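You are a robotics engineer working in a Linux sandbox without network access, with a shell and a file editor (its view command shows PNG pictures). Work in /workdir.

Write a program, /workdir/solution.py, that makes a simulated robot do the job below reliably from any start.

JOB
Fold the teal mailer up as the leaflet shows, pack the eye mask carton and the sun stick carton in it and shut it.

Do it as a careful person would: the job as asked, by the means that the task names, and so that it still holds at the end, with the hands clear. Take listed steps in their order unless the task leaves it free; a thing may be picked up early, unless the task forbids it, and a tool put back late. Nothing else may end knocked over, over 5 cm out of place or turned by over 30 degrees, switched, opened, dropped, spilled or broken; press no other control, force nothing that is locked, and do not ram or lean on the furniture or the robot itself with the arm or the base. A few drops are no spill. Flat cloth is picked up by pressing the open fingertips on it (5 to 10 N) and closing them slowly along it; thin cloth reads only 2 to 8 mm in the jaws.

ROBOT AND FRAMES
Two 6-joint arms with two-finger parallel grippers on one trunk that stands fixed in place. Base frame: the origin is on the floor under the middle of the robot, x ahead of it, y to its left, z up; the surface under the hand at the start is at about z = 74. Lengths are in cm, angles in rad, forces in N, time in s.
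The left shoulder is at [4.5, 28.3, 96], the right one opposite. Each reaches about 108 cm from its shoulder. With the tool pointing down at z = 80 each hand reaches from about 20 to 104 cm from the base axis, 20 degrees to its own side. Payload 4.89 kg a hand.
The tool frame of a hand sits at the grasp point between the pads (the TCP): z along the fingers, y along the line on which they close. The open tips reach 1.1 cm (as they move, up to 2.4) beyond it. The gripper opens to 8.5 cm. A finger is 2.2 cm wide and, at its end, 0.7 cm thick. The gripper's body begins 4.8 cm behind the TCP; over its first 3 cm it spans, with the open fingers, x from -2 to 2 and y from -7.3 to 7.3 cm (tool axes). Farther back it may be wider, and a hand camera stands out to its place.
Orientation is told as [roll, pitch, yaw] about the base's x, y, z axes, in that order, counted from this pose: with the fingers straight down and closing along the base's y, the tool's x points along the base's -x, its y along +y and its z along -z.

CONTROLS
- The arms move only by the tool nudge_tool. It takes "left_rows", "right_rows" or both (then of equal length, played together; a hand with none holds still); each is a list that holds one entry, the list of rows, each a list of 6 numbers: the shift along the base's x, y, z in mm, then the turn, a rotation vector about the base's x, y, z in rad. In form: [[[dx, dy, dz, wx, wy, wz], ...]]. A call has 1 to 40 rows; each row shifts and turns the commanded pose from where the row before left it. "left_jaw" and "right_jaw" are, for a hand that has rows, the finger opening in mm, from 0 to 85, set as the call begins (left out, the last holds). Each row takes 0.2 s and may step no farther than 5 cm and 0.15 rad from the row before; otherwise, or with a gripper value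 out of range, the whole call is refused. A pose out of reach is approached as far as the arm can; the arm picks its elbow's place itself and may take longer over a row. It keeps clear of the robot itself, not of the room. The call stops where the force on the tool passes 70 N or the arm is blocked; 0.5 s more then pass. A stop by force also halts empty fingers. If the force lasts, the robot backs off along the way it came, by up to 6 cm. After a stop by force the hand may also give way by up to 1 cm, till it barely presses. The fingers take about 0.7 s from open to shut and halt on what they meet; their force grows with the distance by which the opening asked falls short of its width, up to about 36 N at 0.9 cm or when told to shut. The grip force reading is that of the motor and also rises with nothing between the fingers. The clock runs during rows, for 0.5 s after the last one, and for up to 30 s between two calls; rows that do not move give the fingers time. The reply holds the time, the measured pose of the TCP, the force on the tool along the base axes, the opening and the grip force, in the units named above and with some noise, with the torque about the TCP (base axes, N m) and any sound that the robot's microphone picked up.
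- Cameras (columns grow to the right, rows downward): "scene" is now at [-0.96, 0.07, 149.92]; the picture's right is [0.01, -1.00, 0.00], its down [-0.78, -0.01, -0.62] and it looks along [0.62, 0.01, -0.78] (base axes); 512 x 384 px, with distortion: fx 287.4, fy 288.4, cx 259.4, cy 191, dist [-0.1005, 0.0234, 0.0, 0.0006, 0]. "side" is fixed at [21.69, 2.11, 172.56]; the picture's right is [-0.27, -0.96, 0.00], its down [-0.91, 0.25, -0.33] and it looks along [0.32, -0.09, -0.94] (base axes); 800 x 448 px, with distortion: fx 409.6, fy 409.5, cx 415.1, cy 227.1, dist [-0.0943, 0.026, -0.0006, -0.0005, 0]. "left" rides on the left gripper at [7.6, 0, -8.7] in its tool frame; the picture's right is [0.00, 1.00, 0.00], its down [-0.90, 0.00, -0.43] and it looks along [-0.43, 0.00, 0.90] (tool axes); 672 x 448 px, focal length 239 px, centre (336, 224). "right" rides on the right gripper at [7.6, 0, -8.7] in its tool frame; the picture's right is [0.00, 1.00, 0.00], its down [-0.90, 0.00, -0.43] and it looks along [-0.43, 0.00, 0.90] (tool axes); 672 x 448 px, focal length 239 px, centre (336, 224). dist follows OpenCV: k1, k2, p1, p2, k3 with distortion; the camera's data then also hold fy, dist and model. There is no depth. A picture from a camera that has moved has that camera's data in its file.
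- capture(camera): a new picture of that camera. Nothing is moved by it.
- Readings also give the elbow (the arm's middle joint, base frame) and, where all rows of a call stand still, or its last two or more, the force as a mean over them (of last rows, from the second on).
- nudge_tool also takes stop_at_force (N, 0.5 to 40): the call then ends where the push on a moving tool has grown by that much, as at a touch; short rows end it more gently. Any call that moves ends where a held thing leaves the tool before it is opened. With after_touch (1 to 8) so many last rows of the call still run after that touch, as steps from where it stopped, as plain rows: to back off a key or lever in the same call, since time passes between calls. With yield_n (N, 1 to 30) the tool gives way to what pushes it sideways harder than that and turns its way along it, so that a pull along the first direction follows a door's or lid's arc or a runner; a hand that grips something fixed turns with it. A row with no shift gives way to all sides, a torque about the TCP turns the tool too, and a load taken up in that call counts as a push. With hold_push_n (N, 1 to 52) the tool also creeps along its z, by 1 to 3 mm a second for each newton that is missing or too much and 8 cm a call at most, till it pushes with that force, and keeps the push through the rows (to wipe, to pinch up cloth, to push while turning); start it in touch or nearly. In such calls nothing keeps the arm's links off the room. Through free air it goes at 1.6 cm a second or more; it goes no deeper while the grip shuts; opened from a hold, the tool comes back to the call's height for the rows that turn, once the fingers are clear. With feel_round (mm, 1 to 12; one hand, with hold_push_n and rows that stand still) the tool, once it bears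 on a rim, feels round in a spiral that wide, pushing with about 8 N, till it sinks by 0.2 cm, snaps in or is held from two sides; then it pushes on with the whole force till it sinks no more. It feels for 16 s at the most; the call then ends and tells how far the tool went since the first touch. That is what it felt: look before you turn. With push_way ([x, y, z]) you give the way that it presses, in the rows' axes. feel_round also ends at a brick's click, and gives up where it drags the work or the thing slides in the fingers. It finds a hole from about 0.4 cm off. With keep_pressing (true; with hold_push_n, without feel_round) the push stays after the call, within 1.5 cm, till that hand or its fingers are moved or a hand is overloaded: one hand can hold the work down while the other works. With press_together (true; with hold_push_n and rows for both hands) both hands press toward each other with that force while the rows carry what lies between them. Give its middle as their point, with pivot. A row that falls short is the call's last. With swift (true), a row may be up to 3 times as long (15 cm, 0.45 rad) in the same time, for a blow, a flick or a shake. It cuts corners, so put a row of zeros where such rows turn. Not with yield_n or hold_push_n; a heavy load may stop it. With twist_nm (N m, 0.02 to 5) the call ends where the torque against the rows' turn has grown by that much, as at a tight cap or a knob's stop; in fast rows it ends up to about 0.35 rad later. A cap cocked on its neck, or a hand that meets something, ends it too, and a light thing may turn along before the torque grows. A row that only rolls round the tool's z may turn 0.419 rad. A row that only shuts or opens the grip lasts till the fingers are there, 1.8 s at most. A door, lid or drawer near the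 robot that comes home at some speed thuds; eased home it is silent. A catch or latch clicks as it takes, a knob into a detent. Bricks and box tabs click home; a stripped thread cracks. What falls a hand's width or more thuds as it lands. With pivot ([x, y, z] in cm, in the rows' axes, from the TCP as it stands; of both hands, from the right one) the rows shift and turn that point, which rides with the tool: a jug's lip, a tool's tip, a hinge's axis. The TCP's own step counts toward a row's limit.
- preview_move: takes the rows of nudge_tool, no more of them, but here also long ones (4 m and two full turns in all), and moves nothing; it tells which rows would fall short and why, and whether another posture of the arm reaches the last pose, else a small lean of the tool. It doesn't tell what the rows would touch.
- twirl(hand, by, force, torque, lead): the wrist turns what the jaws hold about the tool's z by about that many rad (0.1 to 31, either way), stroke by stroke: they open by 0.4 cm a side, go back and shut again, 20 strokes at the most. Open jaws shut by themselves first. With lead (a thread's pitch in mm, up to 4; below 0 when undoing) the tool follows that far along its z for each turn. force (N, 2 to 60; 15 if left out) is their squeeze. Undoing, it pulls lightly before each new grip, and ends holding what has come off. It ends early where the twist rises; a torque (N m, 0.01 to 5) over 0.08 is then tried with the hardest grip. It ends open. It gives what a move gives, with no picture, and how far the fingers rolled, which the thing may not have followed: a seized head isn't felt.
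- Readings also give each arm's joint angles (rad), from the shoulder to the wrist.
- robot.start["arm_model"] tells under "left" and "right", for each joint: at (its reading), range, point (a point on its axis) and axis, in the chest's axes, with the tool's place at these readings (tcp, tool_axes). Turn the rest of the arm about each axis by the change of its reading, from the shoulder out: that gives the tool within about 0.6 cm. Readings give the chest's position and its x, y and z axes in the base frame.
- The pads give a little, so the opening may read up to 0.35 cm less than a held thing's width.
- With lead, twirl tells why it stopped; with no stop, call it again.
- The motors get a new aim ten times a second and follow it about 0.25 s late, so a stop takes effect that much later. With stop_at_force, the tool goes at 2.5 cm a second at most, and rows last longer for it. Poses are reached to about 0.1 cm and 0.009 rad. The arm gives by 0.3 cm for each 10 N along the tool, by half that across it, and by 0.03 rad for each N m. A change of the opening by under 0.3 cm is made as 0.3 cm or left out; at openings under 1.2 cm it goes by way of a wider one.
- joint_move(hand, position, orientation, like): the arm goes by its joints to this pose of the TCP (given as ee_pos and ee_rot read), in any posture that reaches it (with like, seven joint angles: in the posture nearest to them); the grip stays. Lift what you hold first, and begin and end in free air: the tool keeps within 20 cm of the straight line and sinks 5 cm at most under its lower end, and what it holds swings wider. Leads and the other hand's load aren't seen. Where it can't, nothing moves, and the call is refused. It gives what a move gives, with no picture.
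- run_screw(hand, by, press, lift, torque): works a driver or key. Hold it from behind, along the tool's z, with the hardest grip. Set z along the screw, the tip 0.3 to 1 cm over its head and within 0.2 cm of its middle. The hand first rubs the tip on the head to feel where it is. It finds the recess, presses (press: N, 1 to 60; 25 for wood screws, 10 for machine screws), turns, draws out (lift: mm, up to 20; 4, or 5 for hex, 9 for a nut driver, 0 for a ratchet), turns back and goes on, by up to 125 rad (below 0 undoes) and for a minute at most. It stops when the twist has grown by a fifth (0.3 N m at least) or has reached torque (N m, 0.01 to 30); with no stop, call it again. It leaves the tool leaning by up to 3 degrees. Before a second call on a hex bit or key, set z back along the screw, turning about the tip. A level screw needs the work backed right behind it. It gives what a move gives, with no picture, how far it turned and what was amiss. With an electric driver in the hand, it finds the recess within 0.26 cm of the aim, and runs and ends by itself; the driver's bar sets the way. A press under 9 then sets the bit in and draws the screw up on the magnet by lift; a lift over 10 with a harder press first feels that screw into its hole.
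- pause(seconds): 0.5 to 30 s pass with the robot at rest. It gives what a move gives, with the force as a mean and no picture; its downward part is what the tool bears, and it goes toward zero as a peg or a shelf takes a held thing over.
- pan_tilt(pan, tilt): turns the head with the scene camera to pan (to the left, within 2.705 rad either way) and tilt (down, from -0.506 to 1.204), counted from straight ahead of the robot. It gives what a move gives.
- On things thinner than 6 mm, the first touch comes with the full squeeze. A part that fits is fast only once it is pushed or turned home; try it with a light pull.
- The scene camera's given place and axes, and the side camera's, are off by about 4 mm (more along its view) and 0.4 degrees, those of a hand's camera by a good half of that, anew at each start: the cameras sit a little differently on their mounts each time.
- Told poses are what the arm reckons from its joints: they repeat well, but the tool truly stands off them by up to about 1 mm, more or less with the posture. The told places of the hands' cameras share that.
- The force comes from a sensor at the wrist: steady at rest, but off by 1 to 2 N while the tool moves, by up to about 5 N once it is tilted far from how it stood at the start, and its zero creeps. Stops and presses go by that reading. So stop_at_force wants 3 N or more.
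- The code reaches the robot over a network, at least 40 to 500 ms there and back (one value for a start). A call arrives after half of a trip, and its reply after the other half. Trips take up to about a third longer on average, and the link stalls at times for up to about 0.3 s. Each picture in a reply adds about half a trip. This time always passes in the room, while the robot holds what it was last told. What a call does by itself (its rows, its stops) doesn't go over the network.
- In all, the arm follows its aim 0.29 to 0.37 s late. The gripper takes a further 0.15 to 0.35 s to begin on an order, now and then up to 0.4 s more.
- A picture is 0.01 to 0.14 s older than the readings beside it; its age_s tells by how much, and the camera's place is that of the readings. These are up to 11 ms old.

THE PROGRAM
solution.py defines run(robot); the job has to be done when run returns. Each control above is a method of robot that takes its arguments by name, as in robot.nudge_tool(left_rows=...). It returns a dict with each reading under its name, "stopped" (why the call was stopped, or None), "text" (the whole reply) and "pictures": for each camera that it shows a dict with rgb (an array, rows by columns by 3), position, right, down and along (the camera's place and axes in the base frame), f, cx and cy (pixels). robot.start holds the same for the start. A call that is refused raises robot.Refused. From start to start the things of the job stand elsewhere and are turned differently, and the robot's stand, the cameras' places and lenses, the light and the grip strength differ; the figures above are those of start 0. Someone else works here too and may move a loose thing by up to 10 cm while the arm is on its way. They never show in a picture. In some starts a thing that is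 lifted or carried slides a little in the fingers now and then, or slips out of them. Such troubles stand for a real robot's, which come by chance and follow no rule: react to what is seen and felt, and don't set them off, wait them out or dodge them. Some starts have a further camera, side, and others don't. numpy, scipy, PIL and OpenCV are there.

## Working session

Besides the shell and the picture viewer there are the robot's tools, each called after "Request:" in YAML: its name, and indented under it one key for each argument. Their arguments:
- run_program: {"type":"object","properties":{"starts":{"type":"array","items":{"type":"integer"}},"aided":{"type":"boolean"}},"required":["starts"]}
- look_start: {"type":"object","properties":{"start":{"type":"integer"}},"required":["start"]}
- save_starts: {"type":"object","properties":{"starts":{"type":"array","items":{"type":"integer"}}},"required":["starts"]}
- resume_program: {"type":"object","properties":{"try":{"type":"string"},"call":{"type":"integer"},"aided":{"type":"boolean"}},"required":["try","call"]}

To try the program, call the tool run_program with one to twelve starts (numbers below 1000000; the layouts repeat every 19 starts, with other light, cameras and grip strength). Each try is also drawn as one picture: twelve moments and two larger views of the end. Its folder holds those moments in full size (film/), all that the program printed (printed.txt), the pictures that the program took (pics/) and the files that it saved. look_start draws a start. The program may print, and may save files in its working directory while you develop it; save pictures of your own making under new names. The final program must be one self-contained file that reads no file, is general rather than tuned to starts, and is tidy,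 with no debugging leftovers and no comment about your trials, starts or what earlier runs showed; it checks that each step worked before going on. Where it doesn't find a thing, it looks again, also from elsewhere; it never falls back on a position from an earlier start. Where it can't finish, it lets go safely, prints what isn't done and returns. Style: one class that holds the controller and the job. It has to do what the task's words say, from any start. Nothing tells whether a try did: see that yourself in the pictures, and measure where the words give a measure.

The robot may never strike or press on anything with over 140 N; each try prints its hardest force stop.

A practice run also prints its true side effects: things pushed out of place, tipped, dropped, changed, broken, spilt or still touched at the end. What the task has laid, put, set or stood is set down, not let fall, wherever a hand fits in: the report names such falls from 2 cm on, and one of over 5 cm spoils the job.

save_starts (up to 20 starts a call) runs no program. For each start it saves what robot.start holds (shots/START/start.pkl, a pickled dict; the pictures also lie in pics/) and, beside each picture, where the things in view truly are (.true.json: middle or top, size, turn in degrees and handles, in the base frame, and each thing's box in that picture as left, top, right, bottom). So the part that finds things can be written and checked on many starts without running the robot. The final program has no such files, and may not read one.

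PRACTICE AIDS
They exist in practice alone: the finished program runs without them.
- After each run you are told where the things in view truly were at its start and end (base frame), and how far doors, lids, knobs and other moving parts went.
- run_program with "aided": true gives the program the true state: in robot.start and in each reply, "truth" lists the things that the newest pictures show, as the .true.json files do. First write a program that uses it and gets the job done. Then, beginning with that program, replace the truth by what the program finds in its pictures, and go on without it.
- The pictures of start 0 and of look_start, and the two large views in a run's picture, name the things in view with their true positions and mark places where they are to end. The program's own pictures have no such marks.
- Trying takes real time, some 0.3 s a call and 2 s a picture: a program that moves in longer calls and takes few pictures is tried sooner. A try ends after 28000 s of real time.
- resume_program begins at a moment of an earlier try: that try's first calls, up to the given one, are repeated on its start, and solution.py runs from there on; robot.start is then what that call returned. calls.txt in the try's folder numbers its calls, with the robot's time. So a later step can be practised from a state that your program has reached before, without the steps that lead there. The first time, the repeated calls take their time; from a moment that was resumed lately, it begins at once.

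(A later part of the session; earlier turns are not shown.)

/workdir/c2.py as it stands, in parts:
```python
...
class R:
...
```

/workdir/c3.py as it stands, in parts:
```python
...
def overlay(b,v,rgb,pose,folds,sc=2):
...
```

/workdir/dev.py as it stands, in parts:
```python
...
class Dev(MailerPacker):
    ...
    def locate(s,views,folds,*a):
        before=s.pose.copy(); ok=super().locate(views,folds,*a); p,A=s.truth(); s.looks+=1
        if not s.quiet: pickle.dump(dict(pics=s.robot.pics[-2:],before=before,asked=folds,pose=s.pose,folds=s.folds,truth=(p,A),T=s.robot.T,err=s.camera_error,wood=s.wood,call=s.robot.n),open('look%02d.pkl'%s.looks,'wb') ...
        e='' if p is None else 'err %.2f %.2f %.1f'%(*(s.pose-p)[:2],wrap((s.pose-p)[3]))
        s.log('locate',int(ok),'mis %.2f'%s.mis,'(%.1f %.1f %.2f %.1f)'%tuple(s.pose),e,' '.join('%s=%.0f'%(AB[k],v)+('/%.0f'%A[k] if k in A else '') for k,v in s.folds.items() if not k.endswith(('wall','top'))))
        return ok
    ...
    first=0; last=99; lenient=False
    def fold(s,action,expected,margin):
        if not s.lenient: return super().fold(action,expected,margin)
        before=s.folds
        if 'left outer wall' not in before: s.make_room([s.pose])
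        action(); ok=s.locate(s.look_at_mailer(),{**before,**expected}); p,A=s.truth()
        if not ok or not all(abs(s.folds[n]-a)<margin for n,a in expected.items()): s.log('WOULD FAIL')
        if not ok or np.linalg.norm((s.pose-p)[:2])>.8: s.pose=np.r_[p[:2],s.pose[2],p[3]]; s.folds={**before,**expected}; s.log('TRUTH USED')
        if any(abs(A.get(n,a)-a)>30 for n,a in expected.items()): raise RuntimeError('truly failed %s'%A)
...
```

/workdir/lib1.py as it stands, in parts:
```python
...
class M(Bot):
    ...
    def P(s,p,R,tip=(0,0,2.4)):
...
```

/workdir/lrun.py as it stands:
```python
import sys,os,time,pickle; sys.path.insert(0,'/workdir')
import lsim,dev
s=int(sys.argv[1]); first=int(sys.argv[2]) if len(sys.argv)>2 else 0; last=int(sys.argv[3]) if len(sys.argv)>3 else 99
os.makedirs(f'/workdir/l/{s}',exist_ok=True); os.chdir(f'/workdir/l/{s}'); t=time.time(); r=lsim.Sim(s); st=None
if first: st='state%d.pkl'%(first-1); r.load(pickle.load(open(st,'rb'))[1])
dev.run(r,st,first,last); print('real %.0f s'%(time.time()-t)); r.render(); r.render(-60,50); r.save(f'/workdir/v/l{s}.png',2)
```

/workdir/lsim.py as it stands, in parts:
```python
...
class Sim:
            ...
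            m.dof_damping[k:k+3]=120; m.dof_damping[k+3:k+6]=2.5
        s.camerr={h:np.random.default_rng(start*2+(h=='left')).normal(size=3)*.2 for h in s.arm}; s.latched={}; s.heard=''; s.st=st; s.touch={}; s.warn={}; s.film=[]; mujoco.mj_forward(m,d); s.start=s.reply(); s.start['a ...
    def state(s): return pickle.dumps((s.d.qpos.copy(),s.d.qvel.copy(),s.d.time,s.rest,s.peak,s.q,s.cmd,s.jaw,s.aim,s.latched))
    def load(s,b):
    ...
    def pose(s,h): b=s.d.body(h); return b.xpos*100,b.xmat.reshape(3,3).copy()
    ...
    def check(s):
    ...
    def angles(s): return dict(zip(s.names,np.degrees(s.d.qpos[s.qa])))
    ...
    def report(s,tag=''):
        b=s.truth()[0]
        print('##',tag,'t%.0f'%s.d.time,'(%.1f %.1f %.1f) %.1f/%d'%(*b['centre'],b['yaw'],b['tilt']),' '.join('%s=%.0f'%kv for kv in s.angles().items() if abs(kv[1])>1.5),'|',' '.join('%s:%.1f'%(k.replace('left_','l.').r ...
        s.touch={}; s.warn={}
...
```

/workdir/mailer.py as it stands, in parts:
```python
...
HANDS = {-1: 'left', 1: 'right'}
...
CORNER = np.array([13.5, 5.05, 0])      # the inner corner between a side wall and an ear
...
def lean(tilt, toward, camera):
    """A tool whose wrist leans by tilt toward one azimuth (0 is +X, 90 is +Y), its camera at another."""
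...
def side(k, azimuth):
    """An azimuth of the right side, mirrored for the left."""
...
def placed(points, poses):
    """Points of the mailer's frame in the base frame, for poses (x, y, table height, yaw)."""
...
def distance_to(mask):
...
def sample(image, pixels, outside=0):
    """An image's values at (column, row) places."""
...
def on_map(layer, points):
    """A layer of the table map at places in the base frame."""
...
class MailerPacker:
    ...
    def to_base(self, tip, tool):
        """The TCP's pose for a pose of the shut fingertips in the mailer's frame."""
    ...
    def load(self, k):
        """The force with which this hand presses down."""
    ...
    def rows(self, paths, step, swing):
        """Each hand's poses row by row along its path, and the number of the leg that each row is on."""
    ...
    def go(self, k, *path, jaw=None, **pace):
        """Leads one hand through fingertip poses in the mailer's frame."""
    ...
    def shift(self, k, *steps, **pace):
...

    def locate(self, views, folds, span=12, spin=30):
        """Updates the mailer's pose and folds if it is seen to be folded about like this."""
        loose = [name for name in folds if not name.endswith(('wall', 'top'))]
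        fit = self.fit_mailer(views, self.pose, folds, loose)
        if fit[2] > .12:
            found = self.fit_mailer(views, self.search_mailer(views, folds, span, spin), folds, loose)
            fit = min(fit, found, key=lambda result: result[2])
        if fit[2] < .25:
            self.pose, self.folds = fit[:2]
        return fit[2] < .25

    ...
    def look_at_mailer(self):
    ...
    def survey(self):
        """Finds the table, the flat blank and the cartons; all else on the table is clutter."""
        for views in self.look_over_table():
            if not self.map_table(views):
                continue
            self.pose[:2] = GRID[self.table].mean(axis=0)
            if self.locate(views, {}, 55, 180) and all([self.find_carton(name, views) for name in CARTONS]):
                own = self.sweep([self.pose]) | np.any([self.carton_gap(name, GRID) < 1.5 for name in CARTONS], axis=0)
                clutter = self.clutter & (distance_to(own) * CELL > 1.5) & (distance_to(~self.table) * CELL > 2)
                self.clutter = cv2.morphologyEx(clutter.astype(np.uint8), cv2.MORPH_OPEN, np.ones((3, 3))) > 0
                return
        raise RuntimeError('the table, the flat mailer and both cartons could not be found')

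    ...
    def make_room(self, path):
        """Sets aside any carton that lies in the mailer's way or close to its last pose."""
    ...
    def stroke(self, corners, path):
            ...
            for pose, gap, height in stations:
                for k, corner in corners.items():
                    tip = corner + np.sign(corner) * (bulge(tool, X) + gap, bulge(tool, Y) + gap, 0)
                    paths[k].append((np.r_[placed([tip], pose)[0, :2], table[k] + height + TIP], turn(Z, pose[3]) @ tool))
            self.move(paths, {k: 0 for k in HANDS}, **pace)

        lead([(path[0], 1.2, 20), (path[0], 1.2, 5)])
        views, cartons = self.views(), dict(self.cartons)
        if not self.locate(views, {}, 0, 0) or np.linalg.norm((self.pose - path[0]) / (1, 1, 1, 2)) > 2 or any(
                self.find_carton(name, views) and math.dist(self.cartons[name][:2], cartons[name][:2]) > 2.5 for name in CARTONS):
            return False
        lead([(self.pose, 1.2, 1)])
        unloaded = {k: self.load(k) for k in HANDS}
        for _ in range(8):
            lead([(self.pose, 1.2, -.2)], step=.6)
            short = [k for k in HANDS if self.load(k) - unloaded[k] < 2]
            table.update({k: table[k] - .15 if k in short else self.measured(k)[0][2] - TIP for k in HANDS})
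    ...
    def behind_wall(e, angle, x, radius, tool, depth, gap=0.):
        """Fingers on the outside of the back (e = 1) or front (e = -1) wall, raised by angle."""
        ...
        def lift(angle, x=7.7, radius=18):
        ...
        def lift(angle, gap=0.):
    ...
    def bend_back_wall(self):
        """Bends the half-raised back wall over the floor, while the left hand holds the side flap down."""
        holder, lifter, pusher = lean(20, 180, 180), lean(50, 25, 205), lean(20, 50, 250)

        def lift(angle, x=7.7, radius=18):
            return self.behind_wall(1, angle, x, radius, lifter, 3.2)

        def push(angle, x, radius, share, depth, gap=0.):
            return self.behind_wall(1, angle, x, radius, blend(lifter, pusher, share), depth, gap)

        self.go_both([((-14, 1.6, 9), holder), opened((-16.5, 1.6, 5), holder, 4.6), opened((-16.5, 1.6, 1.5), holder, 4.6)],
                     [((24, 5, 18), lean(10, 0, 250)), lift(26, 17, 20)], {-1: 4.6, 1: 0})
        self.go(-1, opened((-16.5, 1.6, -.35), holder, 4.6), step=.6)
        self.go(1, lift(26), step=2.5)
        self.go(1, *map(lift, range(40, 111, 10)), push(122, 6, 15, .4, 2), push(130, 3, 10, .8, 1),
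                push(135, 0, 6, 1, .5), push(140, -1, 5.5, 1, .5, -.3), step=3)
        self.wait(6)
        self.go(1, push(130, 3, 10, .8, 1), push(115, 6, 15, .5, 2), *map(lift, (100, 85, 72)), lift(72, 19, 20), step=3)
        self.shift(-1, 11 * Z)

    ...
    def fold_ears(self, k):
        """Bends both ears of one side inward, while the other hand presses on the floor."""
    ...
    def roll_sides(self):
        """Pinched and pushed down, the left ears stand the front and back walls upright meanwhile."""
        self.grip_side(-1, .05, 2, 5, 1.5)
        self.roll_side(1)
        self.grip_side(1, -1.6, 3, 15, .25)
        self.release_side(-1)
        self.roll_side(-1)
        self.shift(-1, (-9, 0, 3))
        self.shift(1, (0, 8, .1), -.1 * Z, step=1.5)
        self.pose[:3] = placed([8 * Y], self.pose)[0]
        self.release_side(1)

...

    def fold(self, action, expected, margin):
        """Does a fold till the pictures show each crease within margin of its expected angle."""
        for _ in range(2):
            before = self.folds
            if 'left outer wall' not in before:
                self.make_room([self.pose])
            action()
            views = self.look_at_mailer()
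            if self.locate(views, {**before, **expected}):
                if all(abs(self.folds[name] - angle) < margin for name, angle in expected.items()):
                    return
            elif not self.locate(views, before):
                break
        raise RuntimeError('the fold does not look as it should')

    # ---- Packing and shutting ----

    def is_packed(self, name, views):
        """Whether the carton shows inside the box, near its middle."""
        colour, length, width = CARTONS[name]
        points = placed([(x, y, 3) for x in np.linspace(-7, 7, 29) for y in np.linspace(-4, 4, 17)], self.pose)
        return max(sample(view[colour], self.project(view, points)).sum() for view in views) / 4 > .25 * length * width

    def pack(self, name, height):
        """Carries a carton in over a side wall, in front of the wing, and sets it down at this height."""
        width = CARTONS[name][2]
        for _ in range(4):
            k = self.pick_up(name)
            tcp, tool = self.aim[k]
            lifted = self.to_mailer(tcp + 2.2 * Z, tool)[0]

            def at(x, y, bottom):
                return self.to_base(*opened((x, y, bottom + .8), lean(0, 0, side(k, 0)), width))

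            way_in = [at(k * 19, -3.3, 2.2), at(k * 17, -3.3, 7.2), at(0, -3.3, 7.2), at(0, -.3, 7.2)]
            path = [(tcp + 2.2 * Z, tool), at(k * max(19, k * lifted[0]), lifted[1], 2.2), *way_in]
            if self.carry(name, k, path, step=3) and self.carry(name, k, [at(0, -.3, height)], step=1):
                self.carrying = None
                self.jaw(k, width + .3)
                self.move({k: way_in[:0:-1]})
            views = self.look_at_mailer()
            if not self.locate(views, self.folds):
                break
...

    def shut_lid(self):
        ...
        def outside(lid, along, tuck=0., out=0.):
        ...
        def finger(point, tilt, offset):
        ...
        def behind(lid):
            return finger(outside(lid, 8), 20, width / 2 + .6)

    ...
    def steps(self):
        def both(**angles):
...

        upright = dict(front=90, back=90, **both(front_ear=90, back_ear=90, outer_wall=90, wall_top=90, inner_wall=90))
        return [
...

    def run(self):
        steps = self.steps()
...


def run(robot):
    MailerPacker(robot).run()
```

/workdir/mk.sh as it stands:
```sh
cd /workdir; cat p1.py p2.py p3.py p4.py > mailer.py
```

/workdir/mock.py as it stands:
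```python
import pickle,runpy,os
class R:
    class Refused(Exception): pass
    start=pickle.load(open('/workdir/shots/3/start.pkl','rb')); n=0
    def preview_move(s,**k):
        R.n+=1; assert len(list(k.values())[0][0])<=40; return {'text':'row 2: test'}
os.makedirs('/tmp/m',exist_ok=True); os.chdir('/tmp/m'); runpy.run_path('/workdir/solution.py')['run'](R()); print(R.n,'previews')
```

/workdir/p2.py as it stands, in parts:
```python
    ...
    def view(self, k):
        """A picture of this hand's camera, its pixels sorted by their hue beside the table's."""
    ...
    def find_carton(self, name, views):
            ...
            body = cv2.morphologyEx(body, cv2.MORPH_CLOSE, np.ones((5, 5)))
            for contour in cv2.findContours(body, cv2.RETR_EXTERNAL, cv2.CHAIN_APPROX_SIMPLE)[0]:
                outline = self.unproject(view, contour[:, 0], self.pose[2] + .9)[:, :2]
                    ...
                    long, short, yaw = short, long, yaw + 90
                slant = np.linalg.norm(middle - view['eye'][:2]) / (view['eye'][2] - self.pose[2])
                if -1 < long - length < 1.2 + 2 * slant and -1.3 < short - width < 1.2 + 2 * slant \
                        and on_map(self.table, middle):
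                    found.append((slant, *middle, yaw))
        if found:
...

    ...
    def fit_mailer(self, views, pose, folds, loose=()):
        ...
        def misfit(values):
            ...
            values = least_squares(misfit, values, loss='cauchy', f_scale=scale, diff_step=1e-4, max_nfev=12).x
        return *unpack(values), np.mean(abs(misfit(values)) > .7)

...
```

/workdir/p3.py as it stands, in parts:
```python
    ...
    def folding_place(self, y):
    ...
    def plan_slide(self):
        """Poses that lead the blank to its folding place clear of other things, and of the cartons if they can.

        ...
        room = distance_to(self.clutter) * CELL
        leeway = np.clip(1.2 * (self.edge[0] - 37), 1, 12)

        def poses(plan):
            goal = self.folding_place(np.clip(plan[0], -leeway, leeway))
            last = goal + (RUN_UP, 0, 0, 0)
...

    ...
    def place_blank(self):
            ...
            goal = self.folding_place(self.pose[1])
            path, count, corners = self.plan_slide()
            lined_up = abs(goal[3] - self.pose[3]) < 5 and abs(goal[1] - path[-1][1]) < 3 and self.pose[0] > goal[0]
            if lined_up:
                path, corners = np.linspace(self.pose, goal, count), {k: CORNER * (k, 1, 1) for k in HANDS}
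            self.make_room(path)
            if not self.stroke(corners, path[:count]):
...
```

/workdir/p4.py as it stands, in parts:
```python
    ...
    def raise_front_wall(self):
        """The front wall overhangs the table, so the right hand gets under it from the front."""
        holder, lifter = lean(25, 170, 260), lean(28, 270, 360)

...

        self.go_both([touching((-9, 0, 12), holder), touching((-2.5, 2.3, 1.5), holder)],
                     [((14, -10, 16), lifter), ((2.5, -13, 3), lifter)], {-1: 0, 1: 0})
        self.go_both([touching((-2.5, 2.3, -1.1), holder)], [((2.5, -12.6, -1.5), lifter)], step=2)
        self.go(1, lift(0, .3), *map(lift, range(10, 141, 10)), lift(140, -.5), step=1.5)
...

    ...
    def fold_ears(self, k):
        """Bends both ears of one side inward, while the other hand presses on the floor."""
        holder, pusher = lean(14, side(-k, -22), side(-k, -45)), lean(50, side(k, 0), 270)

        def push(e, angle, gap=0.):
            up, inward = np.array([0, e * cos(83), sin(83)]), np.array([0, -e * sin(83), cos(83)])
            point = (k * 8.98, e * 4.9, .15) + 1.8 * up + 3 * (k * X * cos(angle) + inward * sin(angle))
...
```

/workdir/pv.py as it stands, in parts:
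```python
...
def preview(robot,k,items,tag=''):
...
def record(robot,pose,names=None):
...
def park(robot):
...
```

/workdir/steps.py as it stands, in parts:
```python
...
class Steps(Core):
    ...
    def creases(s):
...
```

```bash
cd /workdir; cut -c1-220 runs/032_start3/log.txt | head -90; sed -n '750,758p;944,952p' mailer.py | cut -c1-140
```

```text
A 39.5
A 38
A 36.5
B 39.5
B 38
B 36.5
C 39.5
   earL l 753.1 753.2 754.0 754.1 754.2 |  meet the robot's body 5.6
C 38
   earL l 753.1 753.2 754.0 754.1 754.2 754.3 754.4 754.5 754.6 754.7 754.8 756.0 756.1 756.2 756.3 |  meet the robot's body 7.4
C 36.5
   earL l 753.0 753.1 753.2 754.0 754.1 754.2 754.3 754.4 754.5 754.6 754.7 754.8 756.0 756.1 756.2 756.3 |  meet the robot's body 2.1
D 39.5
   earL l in 753.0 753.1 753.2 754.0 754.1 754.2 754.3 754.4 754.5 754.6 754.7 756.0 756.1 756.2 756.3 | (1 is at the shoulder) 7.1
   earL l in 756.3 753.0 753.1 753.2 754.0 754.1 754.2 754.3 754.4 754.5 754.6 754.7 756.0 756.1 756.2 | (1 is at the shoulder) 5.8
   earL l in 756.3 757.0 270.0 270.1 | (1 is at the shoulder) 5.8
D 38
   earL l in 753.0 753.1 753.2 754.0 754.1 754.2 754.3 754.4 754.5 754.6 754.7 756.0 756.1 756.2 756.3 | (1 is at the shoulder) 7.1
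   earL l in 756.3 753.0 753.1 753.2 754.0 754.1 754.2 754.3 754.4 754.5 754.6 754.7 756.0 756.1 756.2 | (1 is at the shoulder) 5.8
   earL l in 756.3 757.0 270.0 270.1 | (1 is at the shoulder) 5.8
D 36.5
   earL l in 753.0 753.1 753.2 754.0 754.1 754.2 754.3 754.4 754.5 754.6 754.7 756.0 756.1 756.2 756.3 | (1 is at the shoulder) 7.1
   earL l in 756.3 753.0 753.1 753.2 754.0 754.1 754.2 754.3 754.4 754.5 754.6 754.7 756.0 756.1 756.2 | (1 is at the shoulder) 5.8
   earL l in 756.3 757.0 270.0 270.1 | (1 is at the shoulder) 5.8
E 39.5
   earL l 753.1 |  meet the robot's body 4.7
E 38
   earL l 753.1 753.2 754.0 754.1 754.2 754.3 |  meet the robot's body 7.8
E 36.5
   earL l 753.0 753.1 753.2 754.0 754.1 754.2 754.3 |  meet the robot's body 2.4
F 39.5
F 38
F 36.5
near 38.2 1
   front r 706.1 708.0 709.0 709.1 709.2 |  meet the robot's body 1.5
near 37.2 -1
   front r 706.1 708.0 709.0 709.1 709.2 709.3 709.4 709.5 |  meet the robot's body 1.8
   roll r 792.1 793.0 793.1 |  meet the robot's body 3.1
far 54.7 0
   shut r 945.1 945.2 948.0 | (1 is at the shoulder) 3.1
far 56.7 0
   shut r 945.1 945.2 948.0 948.1 | (1 is at the shoulder) 4.8
far 56.7 -6
   shut r 945.1 945.2 948.0 | (1 is at the shoulder) 2.4
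far 54.7 -6
   shut r 945.1 | (1 is at the shoulder) 0.7
far 61 0
        self.go(-k, touching((-k * 3, .6, -1), holder), step=1)
        for e in (1, -1):
            start = push(e, 0, 1.5)[0]
            self.go(k, (start + (k * 9, 0, 7), pusher), (start + (k * 4, 0, .5), pusher), (start, pusher), jaw=0)
            self.go(k, *[push(e, angle) for angle in range(0, 141, 20)], push(e, 140, -.7), step=1.2)
            self.wait(4)
            self.go(k, *[push(e, angle) for angle in (115, 90, 65)], (push(e, 65)[0] + (k * 4, 0, 2), pusher), step=2)
        self.shift(k, (k * 6, 0, 7))
        self.go(-k, *way_in[::-1])
        start, tool = behind(min(-45, self.folds['lid'] - 12))
        self.go(1, ((16, 8, 26), upright), (start + (0, 1, 11), tool), (start + Y, tool), jaw=width)
        self.go(1, *map(behind, (-30, -10, 10, 30, 50, 30, 10, 0)), step=2.5)
        start, tool = astride(12, 58)
        self.go(1, (behind(0)[0] + 4 * Z, tool), (start - 3 * tool[:, 2], tool), step=2.5)
        self.go(1, (start, tool), astride(25, 62), astride(33, 70), step=1.2)
        self.go(1, astride(37, 85), astride(41, 100), astride(45, 109), astride(54, 110), astride(60, 110),
                astride(65, 108), press(66, 0), press(72, 22), step=.7)
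        self.shift(-1, (-.5, 0, 2.5), (-8, -2, 5))
```

```bash
cd /workdir && rm p4x.py && python - <<'E'
s=open('p4.py').read()
s=s.replace("""        holder, pusher = lean(14, side(-k, -22), side(-k, -45)), lean(50, side(k, 0), 270)

        def push(e, angle, gap=0.):
""","""        holder = lean(14, side(-k, -22), side(-k, -45))

        def push(e, angle, gap=0.):
            pusher = lean(50, side(k, 0 if e > 0 else 12), 270)
""")
s=s.replace("""            start = push(e, 0, 1.5)[0]
            self.go(k, (start + (k * 9, 0, 7), pusher), (start + (k * 4, 0, .5), pusher), (start, pusher), jaw=0)""","""            start, tool = push(e, 0, 1.5)
            self.go(k, (start + (k * 9, 0, 7), tool), (start + (k * 4, 0, .5), tool), (start, tool), jaw=0)""")
s=s.replace("(push(e, 65)[0] + (k * 4, 0, 2), pusher), step=2)","(push(e, 65)[0] + (k * 4, 0, 2), tool), step=2)")
s=s.replace("""[((24, 5, 18), lean(10, 0, 250)), lift(26, 17, 20)], {-1: 4.6, 1: 0})""","""[((24, 5, 18), lean(10, 0, 250)), lift(low, 17, 20)], {-1: 4.6, 1: 0})""")
s=s.replace("self.go(1, lift(26), step=2.5)","self.go(1, lift(low), step=2.5)")
s=s.replace("""        holder, lifter, pusher = lean(20, 180, 180), lean(50, 25, 205), lean(20, 50, 250)
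""","""        holder, lifter, pusher = lean(20, 180, 180), lean(50, 25, 205), lean(20, 50, 250)
        low = np.clip(self.folds['back'] - 4, 19, 30)
""")
s=s.replace("""        self.shift(1, (0, 8, .1), -.1 * Z, step=1.5)
        self.pose[:3] = placed([8 * Y], self.pose)[0]
""","""        slide = np.clip(62 - self.pose[0], 5.5, 8) * Y      # wholly onto the table, but not out of reach
        self.shift(1, slide + .1 * Z, -.1 * Z, step=1.5)
        self.pose[:3] = placed([slide], self.pose)[0]
""")
s=s.replace("return finger(outside(lid, 8), 20, width / 2 + .6)","return finger(outside(lid, 7.6), np.interp(lid, (-30, 10), (0, 15)), width / 2 + .6)")
s=s.replace("start, tool = behind(min(-45, self.folds['lid'] - 12))","start, tool = behind(min(0, self.folds['lid']) - 22)")
s=s.replace("self.go(1, ((16, 8, 26), upright), (start + (0, 1, 11), tool), (start + Y, tool), jaw=width)","self.go(1, ((16, 8, 26), upright), (start + (0, 1, 10), tool), (start + Y, tool), jaw=width)")
a=s.index("    def fold(self, action"); b=s.index("    # ---- Packing and shutting")
s=s[:a]+'''    def fold(self, action, creases):
        """Does a fold till the pictures show it. Each crease has its angle, then any limits to check."""
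        expected = {name: angles[0] for name, angles in creases.items()}
        limits = {name: angles[1:] for name, angles in creases.items() if angles[1:]}
        for _ in range(2):
            before = self.folds
            if 'left outer wall' not in before:
                self.make_room([self.pose])
            action()
            views = self.look_at_mailer()
            if not self.locate(views, {**before, **expected}, limits) and not self.locate(views, before, limits):
                break
            if all(low < self.folds[name] < high for name, (low, high) in limits.items()):
                return
        raise RuntimeError('the fold does not look as it should')

'''+s[b:]
a=s.index("        upright = dict(front=90"); b=s.index("    def run(self)")
s=s[:a]+'''        def fold(action, creases):
            return lambda: self.fold(action, creases)

        ear, square = (85, 30, 180), (90,)
        walls = dict(front=(76, 60, 100), back=(76, 60, 100))
        left_ears = {**walls, 'left front ear': ear, 'left back ear': ear}
        box = both(front_ear=square, back_ear=square, outer_wall=square, wall_top=square, inner_wall=square)
        return [
            ("put the blank at the table's edge", self.place_blank),
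            ('raise the back wall', fold(self.raise_back_wall, dict(back=(27, 19, 60)))),
            ('crease the front and back walls', fold(self.raise_walls, dict(front=(83, 72, 105), back=(82, 72, 105)))),
            ('fold the left ears in', fold(lambda: self.fold_ears(-1), left_ears)),
            ('fold the right ears in', fold(lambda: self.fold_ears(1), {**walls, **both(front_ear=ear, back_ear=ear)})),
            ('roll the side walls in', fold(self.roll_sides, dict(front=(90, 78, 102), back=(90, 78, 102), **box))),
            ('fold the wings and the tuck flap', fold(self.fold_lid_flaps, dict(
                lid=(-29, -55, -12), tuck=(50, 30, 80), **both(wing=(99, 75, 130))))),
            ('pack the eye mask carton', lambda: self.pack('eye mask carton', 1.3)),
            ('pack the sun stick carton', lambda: self.pack('sun stick carton', 2.15)),
            ('shut the lid', fold(self.shut_lid, dict(lid=(91, 77, 105), tuck=(88, 70, 110))))]

'''+s[b:]
s=s.replace("if not self.locate(views, self.folds):","if not self.locate(views, self.folds, ['lid']):")
open('p4.py','w').write(s)
s=open('p2.py').read()
s=s.replace("""    def locate(self, views, folds, span=12, spin=30):
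        \"\"\"Updates the mailer's pose and folds if it is seen to be folded about like this.\"\"\"
        loose = [name for name in folds if not name.endswith(('wall', 'top'))]
""","""    def locate(self, views, folds, loose=(), span=12, spin=30):
        \"\"\"Updates the mailer's pose and the loose creases' angles if it is seen to be folded about like this.\"\"\"
""").replace("self.locate(views, {}, 55, 180)","self.locate(views, {}, (), 55, 180)")
open('p2.py','w').write(s)
s=open('p3.py').read()
s=s.replace("self.locate(views, {}, 0, 0)","self.locate(views, {}, (), 0, 0)")
open('p3.py','w').write(s)
s=open('dev.py').read()
a=s.index("    def fold(s,action"); b=s.index("def run(robot")
s=s[:a]+s[b:]
s=s.replace("for k,v in s.folds.items() if not k.endswith(('wall','top'))))","for k,v in s.folds.items() if a and k in a[0]))")
open('dev.py','w').write(s)
E
sh mk.sh; cat > c6.py <<'E'
from mailer import *; import lsim
r=lsim.Sim(3); b=MailerPacker(r); b.pose=np.array([39.3,0,74,-90])
def bar(k,pose):
    h=HANDS[k]; r.q[h]=r.arm[h].q0.copy(); P,_=b.rows({k:[b.to_base(*pose)]},3,.1)
    for p in P[k]: r.q[h],ok=r.arm[h].ik(*p,r.q[h])
    r.warn={}; r.check(); return {k:round(float(v),2) for k,v in r.warn.items()}
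for t,to in((28,270),(25,270),(28,260),(28,280),(28,290),(26,280),(26,285)):
    L=lean(t,to,360); print(t,to,bar(1,((2.5,-12.6,-1.5),L)),bar(1,((2.5,-13,3),L)),bar(1,b.behind_wall(-1,10,2.5,5.92,L,1.7)))
for to in (0,8,12,15): print(to,bar(-1,((-16,-8,2.4),lean(50,180-to,270))))
E
python c6.py
```

```text
28 270 {'right bar': -0.42} {} {'right bar': 1.58}
25 270 {'right bar': 0.21} {} {'right bar': 2.14}
28 260 {'right bar': -0.35} {} {'right bar': 1.52}
28 280 {'right bar': -0.35} {} {'right bar': 1.52}
28 290 {'right bar': -0.15} {} {'right bar': 1.61}
26 280 {'right bar': 0.07} {} {'right bar': 1.89}
26 285 {'right bar': 0.15} {} {'right bar': 1.91}
0 {'left joint2': 0.03, 'right bar': 1.91}
8 {'right bar': 1.91}
12 {'right bar': 1.91}
15 {'right bar': 1.91}
```

```bash
cd /workdir && sed -i 's/lean(28, 270, 360)/lean(26, 270, 360)/; s/((2.5, -12.6, -1.5), lifter)/((2.5, -12.2, -1.3), lifter)/; s/((2.5, -13, 3), lifter)/((2.5, -12.7, 3), lifter)/; s/0 if e > 0 else 12/0 if e > 0 else 15/' p4.py; sh mk.sh
python - <<'E'
s=open('/workdir/lsim.py').read()
a=s.index("        print('##',tag"); b=s.index("        s.touch={}; s.warn={}\n    def render")
s=s[:a]+"""        odd={k:v for k,v in s.touch.items() if any(w in k for w in('table','ball','stand','leaflet','cam','box','body','palm','neck','carton')) and not('pad~table' in k) and not ('carton' in k and 'pad' in k) or k.count('left_')+k.count('right_')==2}
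        print('##',tag,' '.join('%s=%.0f'%kv for kv in s.angles().items() if abs(kv[1])>1.5 and kv[0] in('F','B','lid','tuck')),'|',' '.join('%s:%.1f'%(k.replace('left_','l.').replace('right_','r.'),v) for k,v in odd.items()),'|',' '.join('!%s %.2f'%kv for kv in s.warn.items()))
"""+s[b:]
open('/workdir/lsim.py','w').write(s)
E
cat > lall.sh <<'E'
# usage: lall.sh first last starts...
cd /workdir; f=$1; l=$2; shift; shift
echo $@ | tr ' ' '\n' | OMP_NUM_THREADS=1 xargs -P2 -I{} sh -c "python lrun.py {} $f $l > v/l{}.txt 2>&1"
E
sh lall.sh 0 1 0 8 12 4 5 7 11 13 16 17 18 1 2 6 10 15; for s in 0 8 12 4 5 7 11 13 16 17 18 1 2 6 10 15; do echo "$s: $(grep -c stroke v/l$s.txt) strokes $(grep -c 'stroke False' v/l$s.txt) false; $(grep aside v/l$s.txt | cut -d' ' -f4,7- | tr -d '\n') $(grep '##\|Stopped\|Error' v/l$s.txt | cut -c1-200| tr -d '\n')"; done
```

```text
0: 3 strokes 0 false; eye [ 47.94  32.16 180.  ] ##   |  | 
8: 3 strokes 0 false; eye [ 52.45  31.57 180.  ] ##   |  | 
12: 3 strokes 0 false;  ##   |  | 
4: 2 strokes 0 false;  ##   |  | 
5: 9 strokes 9 false;  ##   |  | Stopped: the blank could not be slid to the table's edge. Not done: put the blank at the table's edge
7: 2 strokes 0 false;  ##   |  | 
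11: 2 strokes 0 false; eye [53.49 30.54 -0.  ] ##   |  | 
13: 0 strokes 0 false;  ##   |  | Stopped: the table, the flat mailer and both cartons could not be found. Not done: put the blank at the table's edge
16: 3 strokes 0 false; eye [ 69.91  28.39 180.  ] ##   |  | 
17: 2 strokes 0 false;  ##   |  | 
18: 2 strokes 0 false; eye [ 63.92  30.91 180.  ] ##   |  | 
1: 2 strokes 0 false;  ##   |  | 
2: 9 strokes 9 false;  ##   |  | Stopped: the blank could not be slid to the table's edge. Not done: put the blank at the table's edge
6: 2 strokes 0 false; eye [ 64.42  29.88 180.  ] ##   |  | 
10: 2 strokes 0 false;  ##   |  | 
15: 2 strokes 0 false;  ##   |  | 
```

```bash
cd /workdir && for s in 5 13 2 16; do head -8 v/l$s.txt | cut -c1-170; echo; done; cat > c7.py <<'E'
from c3 import *
import sys,glob
def show(fn,sc=1):
    d=pickle.load(open(fn,'rb')); b=MailerPacker(R(pickle.load(open('/workdir/shots/3/start.pkl','rb')),dict(d['pics']))); b.camera_error=d['err']; V=b.views()
    return np.hstack([overlay(b,v,dict(d['pics'])[h]['rgb'],d['pose'],d['folds'],sc) for v,h in zip(V,('left','right'))])
if __name__=='__main__': cv2.imwrite('/workdir/v/m.png',np.vstack([show(f) for f in sys.argv[1:]]))
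E
python c7.py l/5/look02.pkl l/13/look01.pkl
```

```text
[3 t2] edge True 52.92 -0.07
[3 t2] locate 1 mis 0.00 (75.4 5.3 74.00 -147.0) err 0.20 -0.04 0.0 
[6 t5] locate 1 mis 0.02 (75.4 5.5 74.00 -146.5) err 0.19 0.20 0.5 
[6 t5] stroke False [  75.4     5.26   74.   -146.97] -> [ 61.42   5.74  74.   -89.93]
[9 t8] edge True 52.92 -0.07
[9 t8] locate 1 mis 0.00 (75.4 5.3 74.00 -147.0) err 0.20 -0.04 0.0 
[12 t11] locate 1 mis 0.02 (75.4 5.5 74.00 -146.5) err 0.19 0.20 0.5 
[12 t11] stroke False [  75.4     5.26   74.   -146.97] -> [ 61.42   5.74  74.   -89.93]

[3 t2] edge True 37.96 -0.36
[3 t2] locate 0 mis 0.35 (73.0 -11.7 74.00 -90.0) err 21.83 7.69 2.0 
[6 t4] edge False 46.50 0.00
[9 t6] edge True 38.02 -0.40
[9 t6] locate 0 mis 0.28 (72.7 -11.5 74.00 -90.0) err 21.52 7.92 2.0 
[9 t6] == 0 put the blank at the table's edge Fmax 0 0
##   |  | 
Stopped: the table, the flat mailer and both cartons could not be found. Not done: put the blank at the table's edge

[3 t1] edge True 43.07 -0.01
[3 t1] locate 1 mis 0.00 (58.2 -1.6 74.00 -44.0) err 0.12 -0.24 -0.0 
[6 t4] locate 1 mis 0.00 (58.3 -1.5 74.00 -44.3) err 0.16 -0.10 -0.3 
[6 t4] stroke False [ 58.22  -1.64  74.   -44.03] -> [ 51.57  -1.26  74.   -89.99]
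[9 t7] edge True 43.07 -0.01
[9 t7] locate 1 mis 0.00 (58.2 -1.6 74.00 -44.0) err 0.12 -0.24 -0.0 
[12 t9] locate 1 mis 0.00 (58.3 -1.5 74.00 -44.3) err 0.16 -0.10 -0.3 
[12 t9] stroke False [ 58.22  -1.64  74.   -44.03] -> [ 51.57  -1.26  74.   -89.99]

[3 t2] edge True 52.68 0.02
[3 t2] locate 1 mis 0.00 (72.5 -27.7 74.00 -26.0) err -0.15 0.07 0.0 
[6 t5] locate 1 mis 0.00 (72.6 -27.9 74.00 -26.2) err -0.06 -0.14 -0.2 
[12 t20] stroke True [ 72.55 -27.73  74.   -25.98] -> [ 61.18 -10.09  74.   -90.02]
[15 t22] locate 1 mis 0.00 (61.6 -10.2 73.99 -87.2) err -0.12 -0.05 0.1 
[20 t30] picked eye mask carton -1 [71.43 14.42 73.  ] w 5.19
[25 t38] aside eye mask carton [ 69.91  28.39 180.  ]
[28 t40] locate 1 mis 0.01 (61.6 -10.2 73.99 -87.5) err -0.14 -0.03 -0.2 
```

View /workdir/v/m.png

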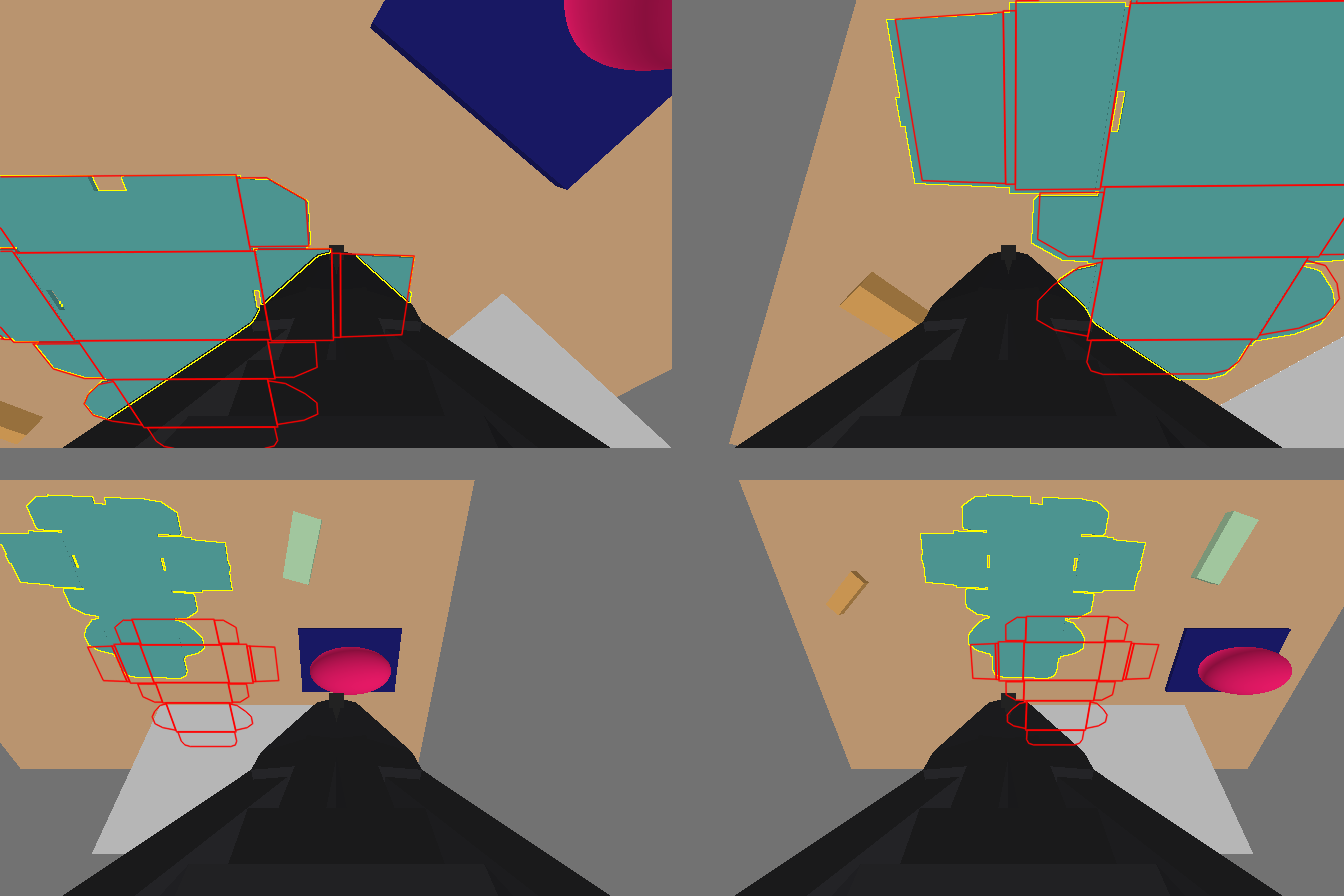

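```bash
cd /workdir && python - <<'E'
import numpy as np
for k in (26,27): print(np.random.default_rng(k).normal(size=3)*.2)
s=open('p2.py').read()
s=s.replace("np.mean(abs(misfit(values)) > .7)","np.mean(abs(misfit(values)) > 1.1)")
s=s.replace("""                slant = np.linalg.norm(middle - view['eye'][:2]) / (view['eye'][2] - self.pose[2])
                if -1 < long - length < 1.2 + 2 * slant and -1.3 < short - width < 1.2 + 2 * slant \\
                        and on_map(self.table, middle):""","""                slant = np.linalg.norm(middle - view['eye'][:2]) / (view['eye'][2] - self.pose[2])
                whole = np.mean(sample(in_sight, contour[:, 0])) > .9
                if whole and slant < 1.4 and on_map(self.table, middle) \\
                        and -1 < long - length < 1.2 + 2 * slant and -1.3 < short - width < 1.2 + 2 * slant:""")
s=s.replace("""            for contour in cv2.findContours(body, cv2.RETR_EXTERNAL, cv2.CHAIN_APPROX_SIMPLE)[0]:""","""            in_sight = distance_to(np.pad(view['hidden'][1:-1, 1:-1], 1, constant_values=True)) > 3
            for contour in cv2.findContours(body, cv2.RETR_EXTERNAL, cv2.CHAIN_APPROX_NONE)[0]:""")
open('p2.py','w').write(s)
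E
sh mk.sh; python c2.py | cut -c1-150 | awk '{print}' | grep -n NONE; sh lall.sh 0 1 5 13 2 16;  for s in 5 13 2 16; do echo "$s: $(grep -c stroke v/l$s.txt) strokes $(grep -c 'stroke False' v/l$s.txt) false; $(grep aside v/l$s.txt | cut -d' ' -f4,7- | tr -d '\n') $(grep '##\|Stopped\|Error' v/l$s.txt | cut -c1-200| tr -d '\n')"; done; grep -v locate v/l16.txt | cut -c1-150
```

```text
[-0.3850129  -0.60375905  0.23089263]
[0.25088965 0.1553804  0.19297623]
16:12 1 edge -0.05  0.55 err [-0.04 -0.04  0.35] mis 0.01 [-0.11  0.24  0.22] [-0.01 -0.14  0.15] e [ 0.1  0.1 -0.1] s NONE 1.0s
5: 2 strokes 0 false;  ##   |  | 
13: 2 strokes 0 false; eye [ 48.99  30.66 180.  ] ##   |  | 
2: 2 strokes 0 false;  ##   |  | 
16: 3 strokes 0 false; eye [ 69.91  28.39 180.  ] ##   |  | 
[3 t2] edge True 52.68 0.02
[12 t20] stroke True [ 72.55 -27.73  74.   -25.98] -> [ 61.18 -10.09  74.   -90.02]
[20 t30] picked eye mask carton -1 [71.43 14.42 73.  ] w 5.19
[25 t38] aside eye mask carton [ 69.91  28.39 180.  ]
[33 t52] stroke True [ 61.63 -10.24  73.99 -87.25] -> [ 61.18  -2.16  73.99 -90.02]
[44 t68] stroke True [ 61.05  -2.77  73.99 -90.21] -> [ 54.18  -2.77  73.99 -90.02]
[47 t70] calibrate True [0.14 0.06 0.  ] [ 0.2  -0.24  0.  ] pose [ 54.43  -2.77  73.99 -90.02] [ 0.01 -0.03 -0.01 -0.02]
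[47 t70] edge True 52.79 0.02
[47 t70] == 0 put the blank at the table's edge Fmax 5 5
##   |  | 
The mailer is folded, packed and shut.
real 32 s
```

```bash
cd /workdir && python - <<'E'
s=open('p3.py').read()
s=s.replace("        leeway = np.clip(1.2 * (self.edge[0] - 37), 1, 12)\n","")
s=s.replace("self.folding_place(np.clip(plan[0], -leeway, leeway))","self.folding_place(np.clip(plan[0], -2, 2))")
s=s.replace("""            path, count, corners = self.plan_slide()
            lined_up = abs(goal[3] - self.pose[3]) < 5 and abs(goal[1] - path[-1][1]) < 3 and self.pose[0] > goal[0]
            if lined_up:
                path, corners = np.linspace(self.pose, goal, count), {k: CORNER * (k, 1, 1) for k in HANDS}
""","""            lined_up = abs(goal[3] - self.pose[3]) < 5 and abs(goal[1]) < 3.2 and self.pose[0] > goal[0]
            if lined_up:
                path, count, corners = np.linspace(self.pose, goal, 12), 12, {k: CORNER * (k, 1, 1) for k in HANDS}
            else:
                path, count, corners = self.plan_slide()
""")
open('p3.py','w').write(s)
E
sh mk.sh; cat > pvs.py <<'E'
import sys; sys.path.insert(0,'/workdir')
from pv import *
class Shim:
    def __init__(s,r): s.r=r; s.start=r.start; s.Refused=r.Refused
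    def __getattr__(s,n): return getattr(s.r,n)
def run(robot):
    f=open('log.txt','w',buffering=1); robot=Shim(robot)
    if type(robot.r).__name__!='R': park(robot)
    for pose in ((39,3.2,74,-88),(39,-3.2,74,-92),(60,3.2,74,-88),(60,-3.2,74,-92),(55,3.2,74,-90)):
        print(pose,file=f)
        for n,rec in record(robot,pose):
            for k in HANDS:
                o=preview(robot,k,rec[k],n)
                if o: print('\n'.join(o),file=f)
E
cp pvs.py solution.py; python mock.py; (sh lall.sh 0 99 16 0 9 11 15 12 13 8 17 18 4 5 1 2 6 7 10 > /dev/null 2>&1 &)
```

```text
155 previews
```

Request:
run_program:
  starts: [3]
  aided: true

```text
start 3: the program ran to its end; ended at 25 s after 156 calls; force stops 0; side effects: none; picture: runs/033_start3/film.png
truly, at the start (base frame, cm): teal mailer middle [53.3, -21.0, 74.1], turned -67.0 degrees; eye mask carton middle [51.3, 33.3, 74.9], turned -8.0 degrees; teal mailer inside top [53.7, -20.8, 74.3], turned -67.0 degrees; sun stick carton middle [45.8, -44.2, 74.9], turned 111.0 degrees; teal mailer left inner wall middle [46.0, -3.7, 74.1], turned to -0.0 degrees (shut 90.0, open 0.0); teal mailer left lid wing middle [63.6, -5.4, 74.1], turned to 0.0 degrees (shut 90.0, open 0.0); teal mailer left back ear middle [56.1, -7.7, 74.1], turned to 0.0 degrees (shut 90.0, open 0.0); teal mailer left wall top middle [47.3, -6.6, 74.1], turned to -0.0 degrees (shut 90.0, open 0.0); teal mailer right front ear middle [50.5, -34.2, 74.1], turned to -0.0 degrees (shut 90.0, open 0.0); teal mailer right inner wall middle [60.6, -38.3, 74.1], turned to -0.0 degrees (shut 90.0, open 0.0); teal mailer left outer wall middle [48.5, -9.6, 74.1], turned to -0.0 degrees (shut 90.0, open 0.0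); teal mailer right wall top middle [59.3, -35.3, 74.1], turned to -0.0 degrees (shut 90.0, open 0.0); teal mailer right outer wall middle [58.1, -32.3, 74.1], turned to -0.0 degrees (shut 90.0, open 0.0); pink rugby ball middle [72.5, 32.0, 79.6], turned 93.0 degrees; teal mailer left front ear middle [41.9, -13.7, 74.1], turned to -0.0 degrees (shut 90.0, open 0.0); teal mailer lid middle [67.6, -14.9, 74.1], turned to -0.0 degrees (shut 90.0, open 0.0)
truly, at the end (base frame, cm): teal mailer middle [53.3, -21.0, 74.1], turned -67.0 degrees; eye mask carton middle [51.3, 33.3, 74.9], turned -8.0 degrees; teal mailer inside top [53.7, -20.8, 74.3], turned -67.0 degrees; sun stick carton middle [45.8, -44.2, 74.9], turned 111.0 degrees; shelf support middle [65.0, -86.5, 78.3], turned -90.0 degrees; teal mailer right inner wall middle [60.6, -38.3, 74.1], turned to -0.0 degrees (shut 90.0, open 0.0)
truly, parts that move: teal mailer left inner wall turns from 90 (shut) to 0 (open) degrees: -0 at the start, -0 to -0 on the way, -0 at the end; teal mailer left lid wing turns from 90 (shut) to 0 (open) degrees: 0 at the start, 0 to 0 on the way, 0 at the end; teal mailer left back ear turns from 90 (shut) to 0 (open) degrees: 0 at the start, 0 to 0 on the way, 0 at the end; teal mailer left wall top turns from 90 (shut) to 0 (open) degrees: -0 at the start, -0 to -0 on the way, -0 at the end; teal mailer right front ear turns from 90 (shut) to 0 (open) degrees: -0 at the start, -0 to -0 on the way, -0 at the end; teal mailer right inner wall turns from 90 (shut) to 0 (open) degrees: -0 at the start, -0 to -0 on the way, -0 at the end; teal mailer left outer wall turns from 90 (shut) to 0 (open) degrees: -0 at the start, -0 to -0 on the way, -0 at the end; teal mailer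 right wall top turns from 90 (shut) to 0 (open) degrees: -0 at the start, -0 to -0 on the way, -0 at the end
```

```bash
cd /workdir; cut -c1-220 runs/033_start3/log.txt | head -60
```

```text
(39, 3.2, 74, -88)
   front r 709.0 |  meet the robot's body 2.6
(39, -3.2, 74, -92)
   front r 709.0 |  meet the robot's body 3.4
(60, 3.2, 74, -88)
   shut r 953.0 953.1 954.0 | (1 is at the shoulder) 2.4
(60, -3.2, 74, -92)
   shut r 953.0 | (1 is at the shoulder) 1.2
(55, 3.2, 74, -90)
   shut r 953.0 953.1 | (1 is at the shoulder) 1.3
```

```bash
cd /workdir && sed -n '709p;950,955p' mailer.py | cut -c1-160; cat kin.py | head -40; python - <<'E'
import pickle
m=pickle.load(open('/workdir/shots/3/start.pkl','rb'))['arm_model']['right']; print([j['range'] for j in m['joints']] if 'joints' in m else m)
E
cat v/l16.txt v/l0.txt | grep "##\|Stop\|folded"| grep -v "|  | $" | cut -c1-200
```

```text
        self.go_both([touching((-2.5, 2.3, -1.1), holder)], [((2.5, -12.2, -1.3), lifter)], step=2)
        self.go(1, ((16, 8, 26), upright), (start + (0, 1, 10), tool), (start + Y, tool), jaw=width)
        self.go(1, *map(behind, (-30, -10, 10, 30, 50, 30, 10, 0)), step=2.5)
        start, tool = astride(12, 58)
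        self.go(1, (behind(0)[0] + 4 * Z, tool), (start - 3 * tool[:, 2], tool), step=2.5)
        self.go(1, (start, tool), astride(25, 62), astride(33, 70), step=1.2)
        self.go(1, astride(37, 85), astride(41, 100), astride(45, 109), astride(54, 110), astride(60, 110),
from lib1 import *
import pickle
class Arm:
    def __init__(s,m,chest=(0,0,96.)):
        k=[0,1,3,4,5,6]
        s.q0=np.array(m['at'])[k]; s.rng=np.array(m['range'])[k]; s.pt=np.array(m['point'])[k]+chest; s.ax=np.array([unit(a) for a in np.array(m['axis'])[k]])
        s.p0=np.array(m['tcp'])+chest; s.R0=np.array(m['tool_axes']).T
    def fk(s,q,full=False):
        R=np.eye(3); t=np.zeros(3); pts=[]; axs=[]
        for i in range(6):
            pts.append(R@s.pt[i]+t); axs.append(R@s.ax[i])
            Ri=cv2.Rodrigues(s.ax[i]*(q[i]-s.q0[i]))[0]
            t=t+R@(s.pt[i]-Ri@s.pt[i]); R=R@Ri
        return (R@s.p0+t,R@s.R0,np.array(pts),np.array(axs))
    def ik(s,p,R,q):
        q=np.array(q,float)
        for it in range(200):
            a,A,pts,axs=s.fk(q)
            e=np.r_[(p-a)/30,cv2.Rodrigues(R@A.T)[0][:,0]]
            if np.abs(e).max()<1e-4: return q,True
            J=np.vstack([np.cross(axs,a-pts).T/30,axs.T])
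            d=J.T@np.linalg.solve(J@J.T+1e-4*np.eye(6),e); q=q+d*min(1,.2/np.abs(d).max())
        return q,False
if __name__=='__main__':
    st=pickle.load(open('shots/4/start.pkl','rb'))
    a=Arm(st['arm_model']['right'])
    print(st['arm_model']['right']['axis'])
    for name,R in [('R0',R0),('p45 camup',tool([1,0,-1],Z)),('p35 camup',tool([.7,0,-1],Z)),('diag',tool([.6,.5,-1],Z)),('side',tool([0,1,-1],Z)),('side2',tool([0,1,-1],-X)),('back',tool([-1,0,-1],Z))]:
        q,ok=a.ik(np.array([44,4,76.]),R,a.q0); print(name,ok,q,'\n',a.fk(q)[2][2:].round(0).tolist())
{'at': [-0.44838, -0.15202, 0.0, 1.96734, 1.81584, 1.56975, -0.44715], 'range': [[-2.96706, 2.96706], [-1.65806, 1.95477], [0.0, 0.0], [0.03491, 2.86234], [-1.15192, 4.76475], [-2.96706, 2.96706], [-3.05433, 3.05433]], 'point': [[6.0, -42.0, 0.0], [11.98, -29.56, 0.0], [11.98, -29.56, 0.0], [0.51, -38.58, 42.01], [34.78, -55.07, 32.52], [40.29, -43.62, 32.52], [49.31, -47.95, 22.52]], 'axis': [[0.0, 0.0, 1.0], [0.4335, 0.9012, 0.0], [0.0, 0.0, 0.0], [0.4335, 0.9012, 0.0], [-0.4335, -0.9012, 0.0], [-0.9012, 0.4335, -0.0004], [0.0008, 0.0007, -1.0]], 'slides': [False, False, False, False, False, False, False], 'tcp': [49.32, -47.94, 8.32], 'tool_axes': [[-1.0, 0.0012, -0.0008], [0.0012, 1.0, 0.0007], [0.0008, 0.0007, -1.0]]}
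##  F=86 B=86 | l.bknuck~table:59.3 | 
##  F=85 tuck=55 lid=-28 B=85 | Lw~l.box:3.2 | 
The mailer is folded, packed and shut.
##  F=85 B=85 |  | !right bar 0.63
##  F=86 B=86 | l.bknuck~table:53.0 | !right joint2 0.09
##  F=85 tuck=55 lid=-28 B=85 | Lw~l.box:3.1 | 
The mailer is folded, packed and shut.
```

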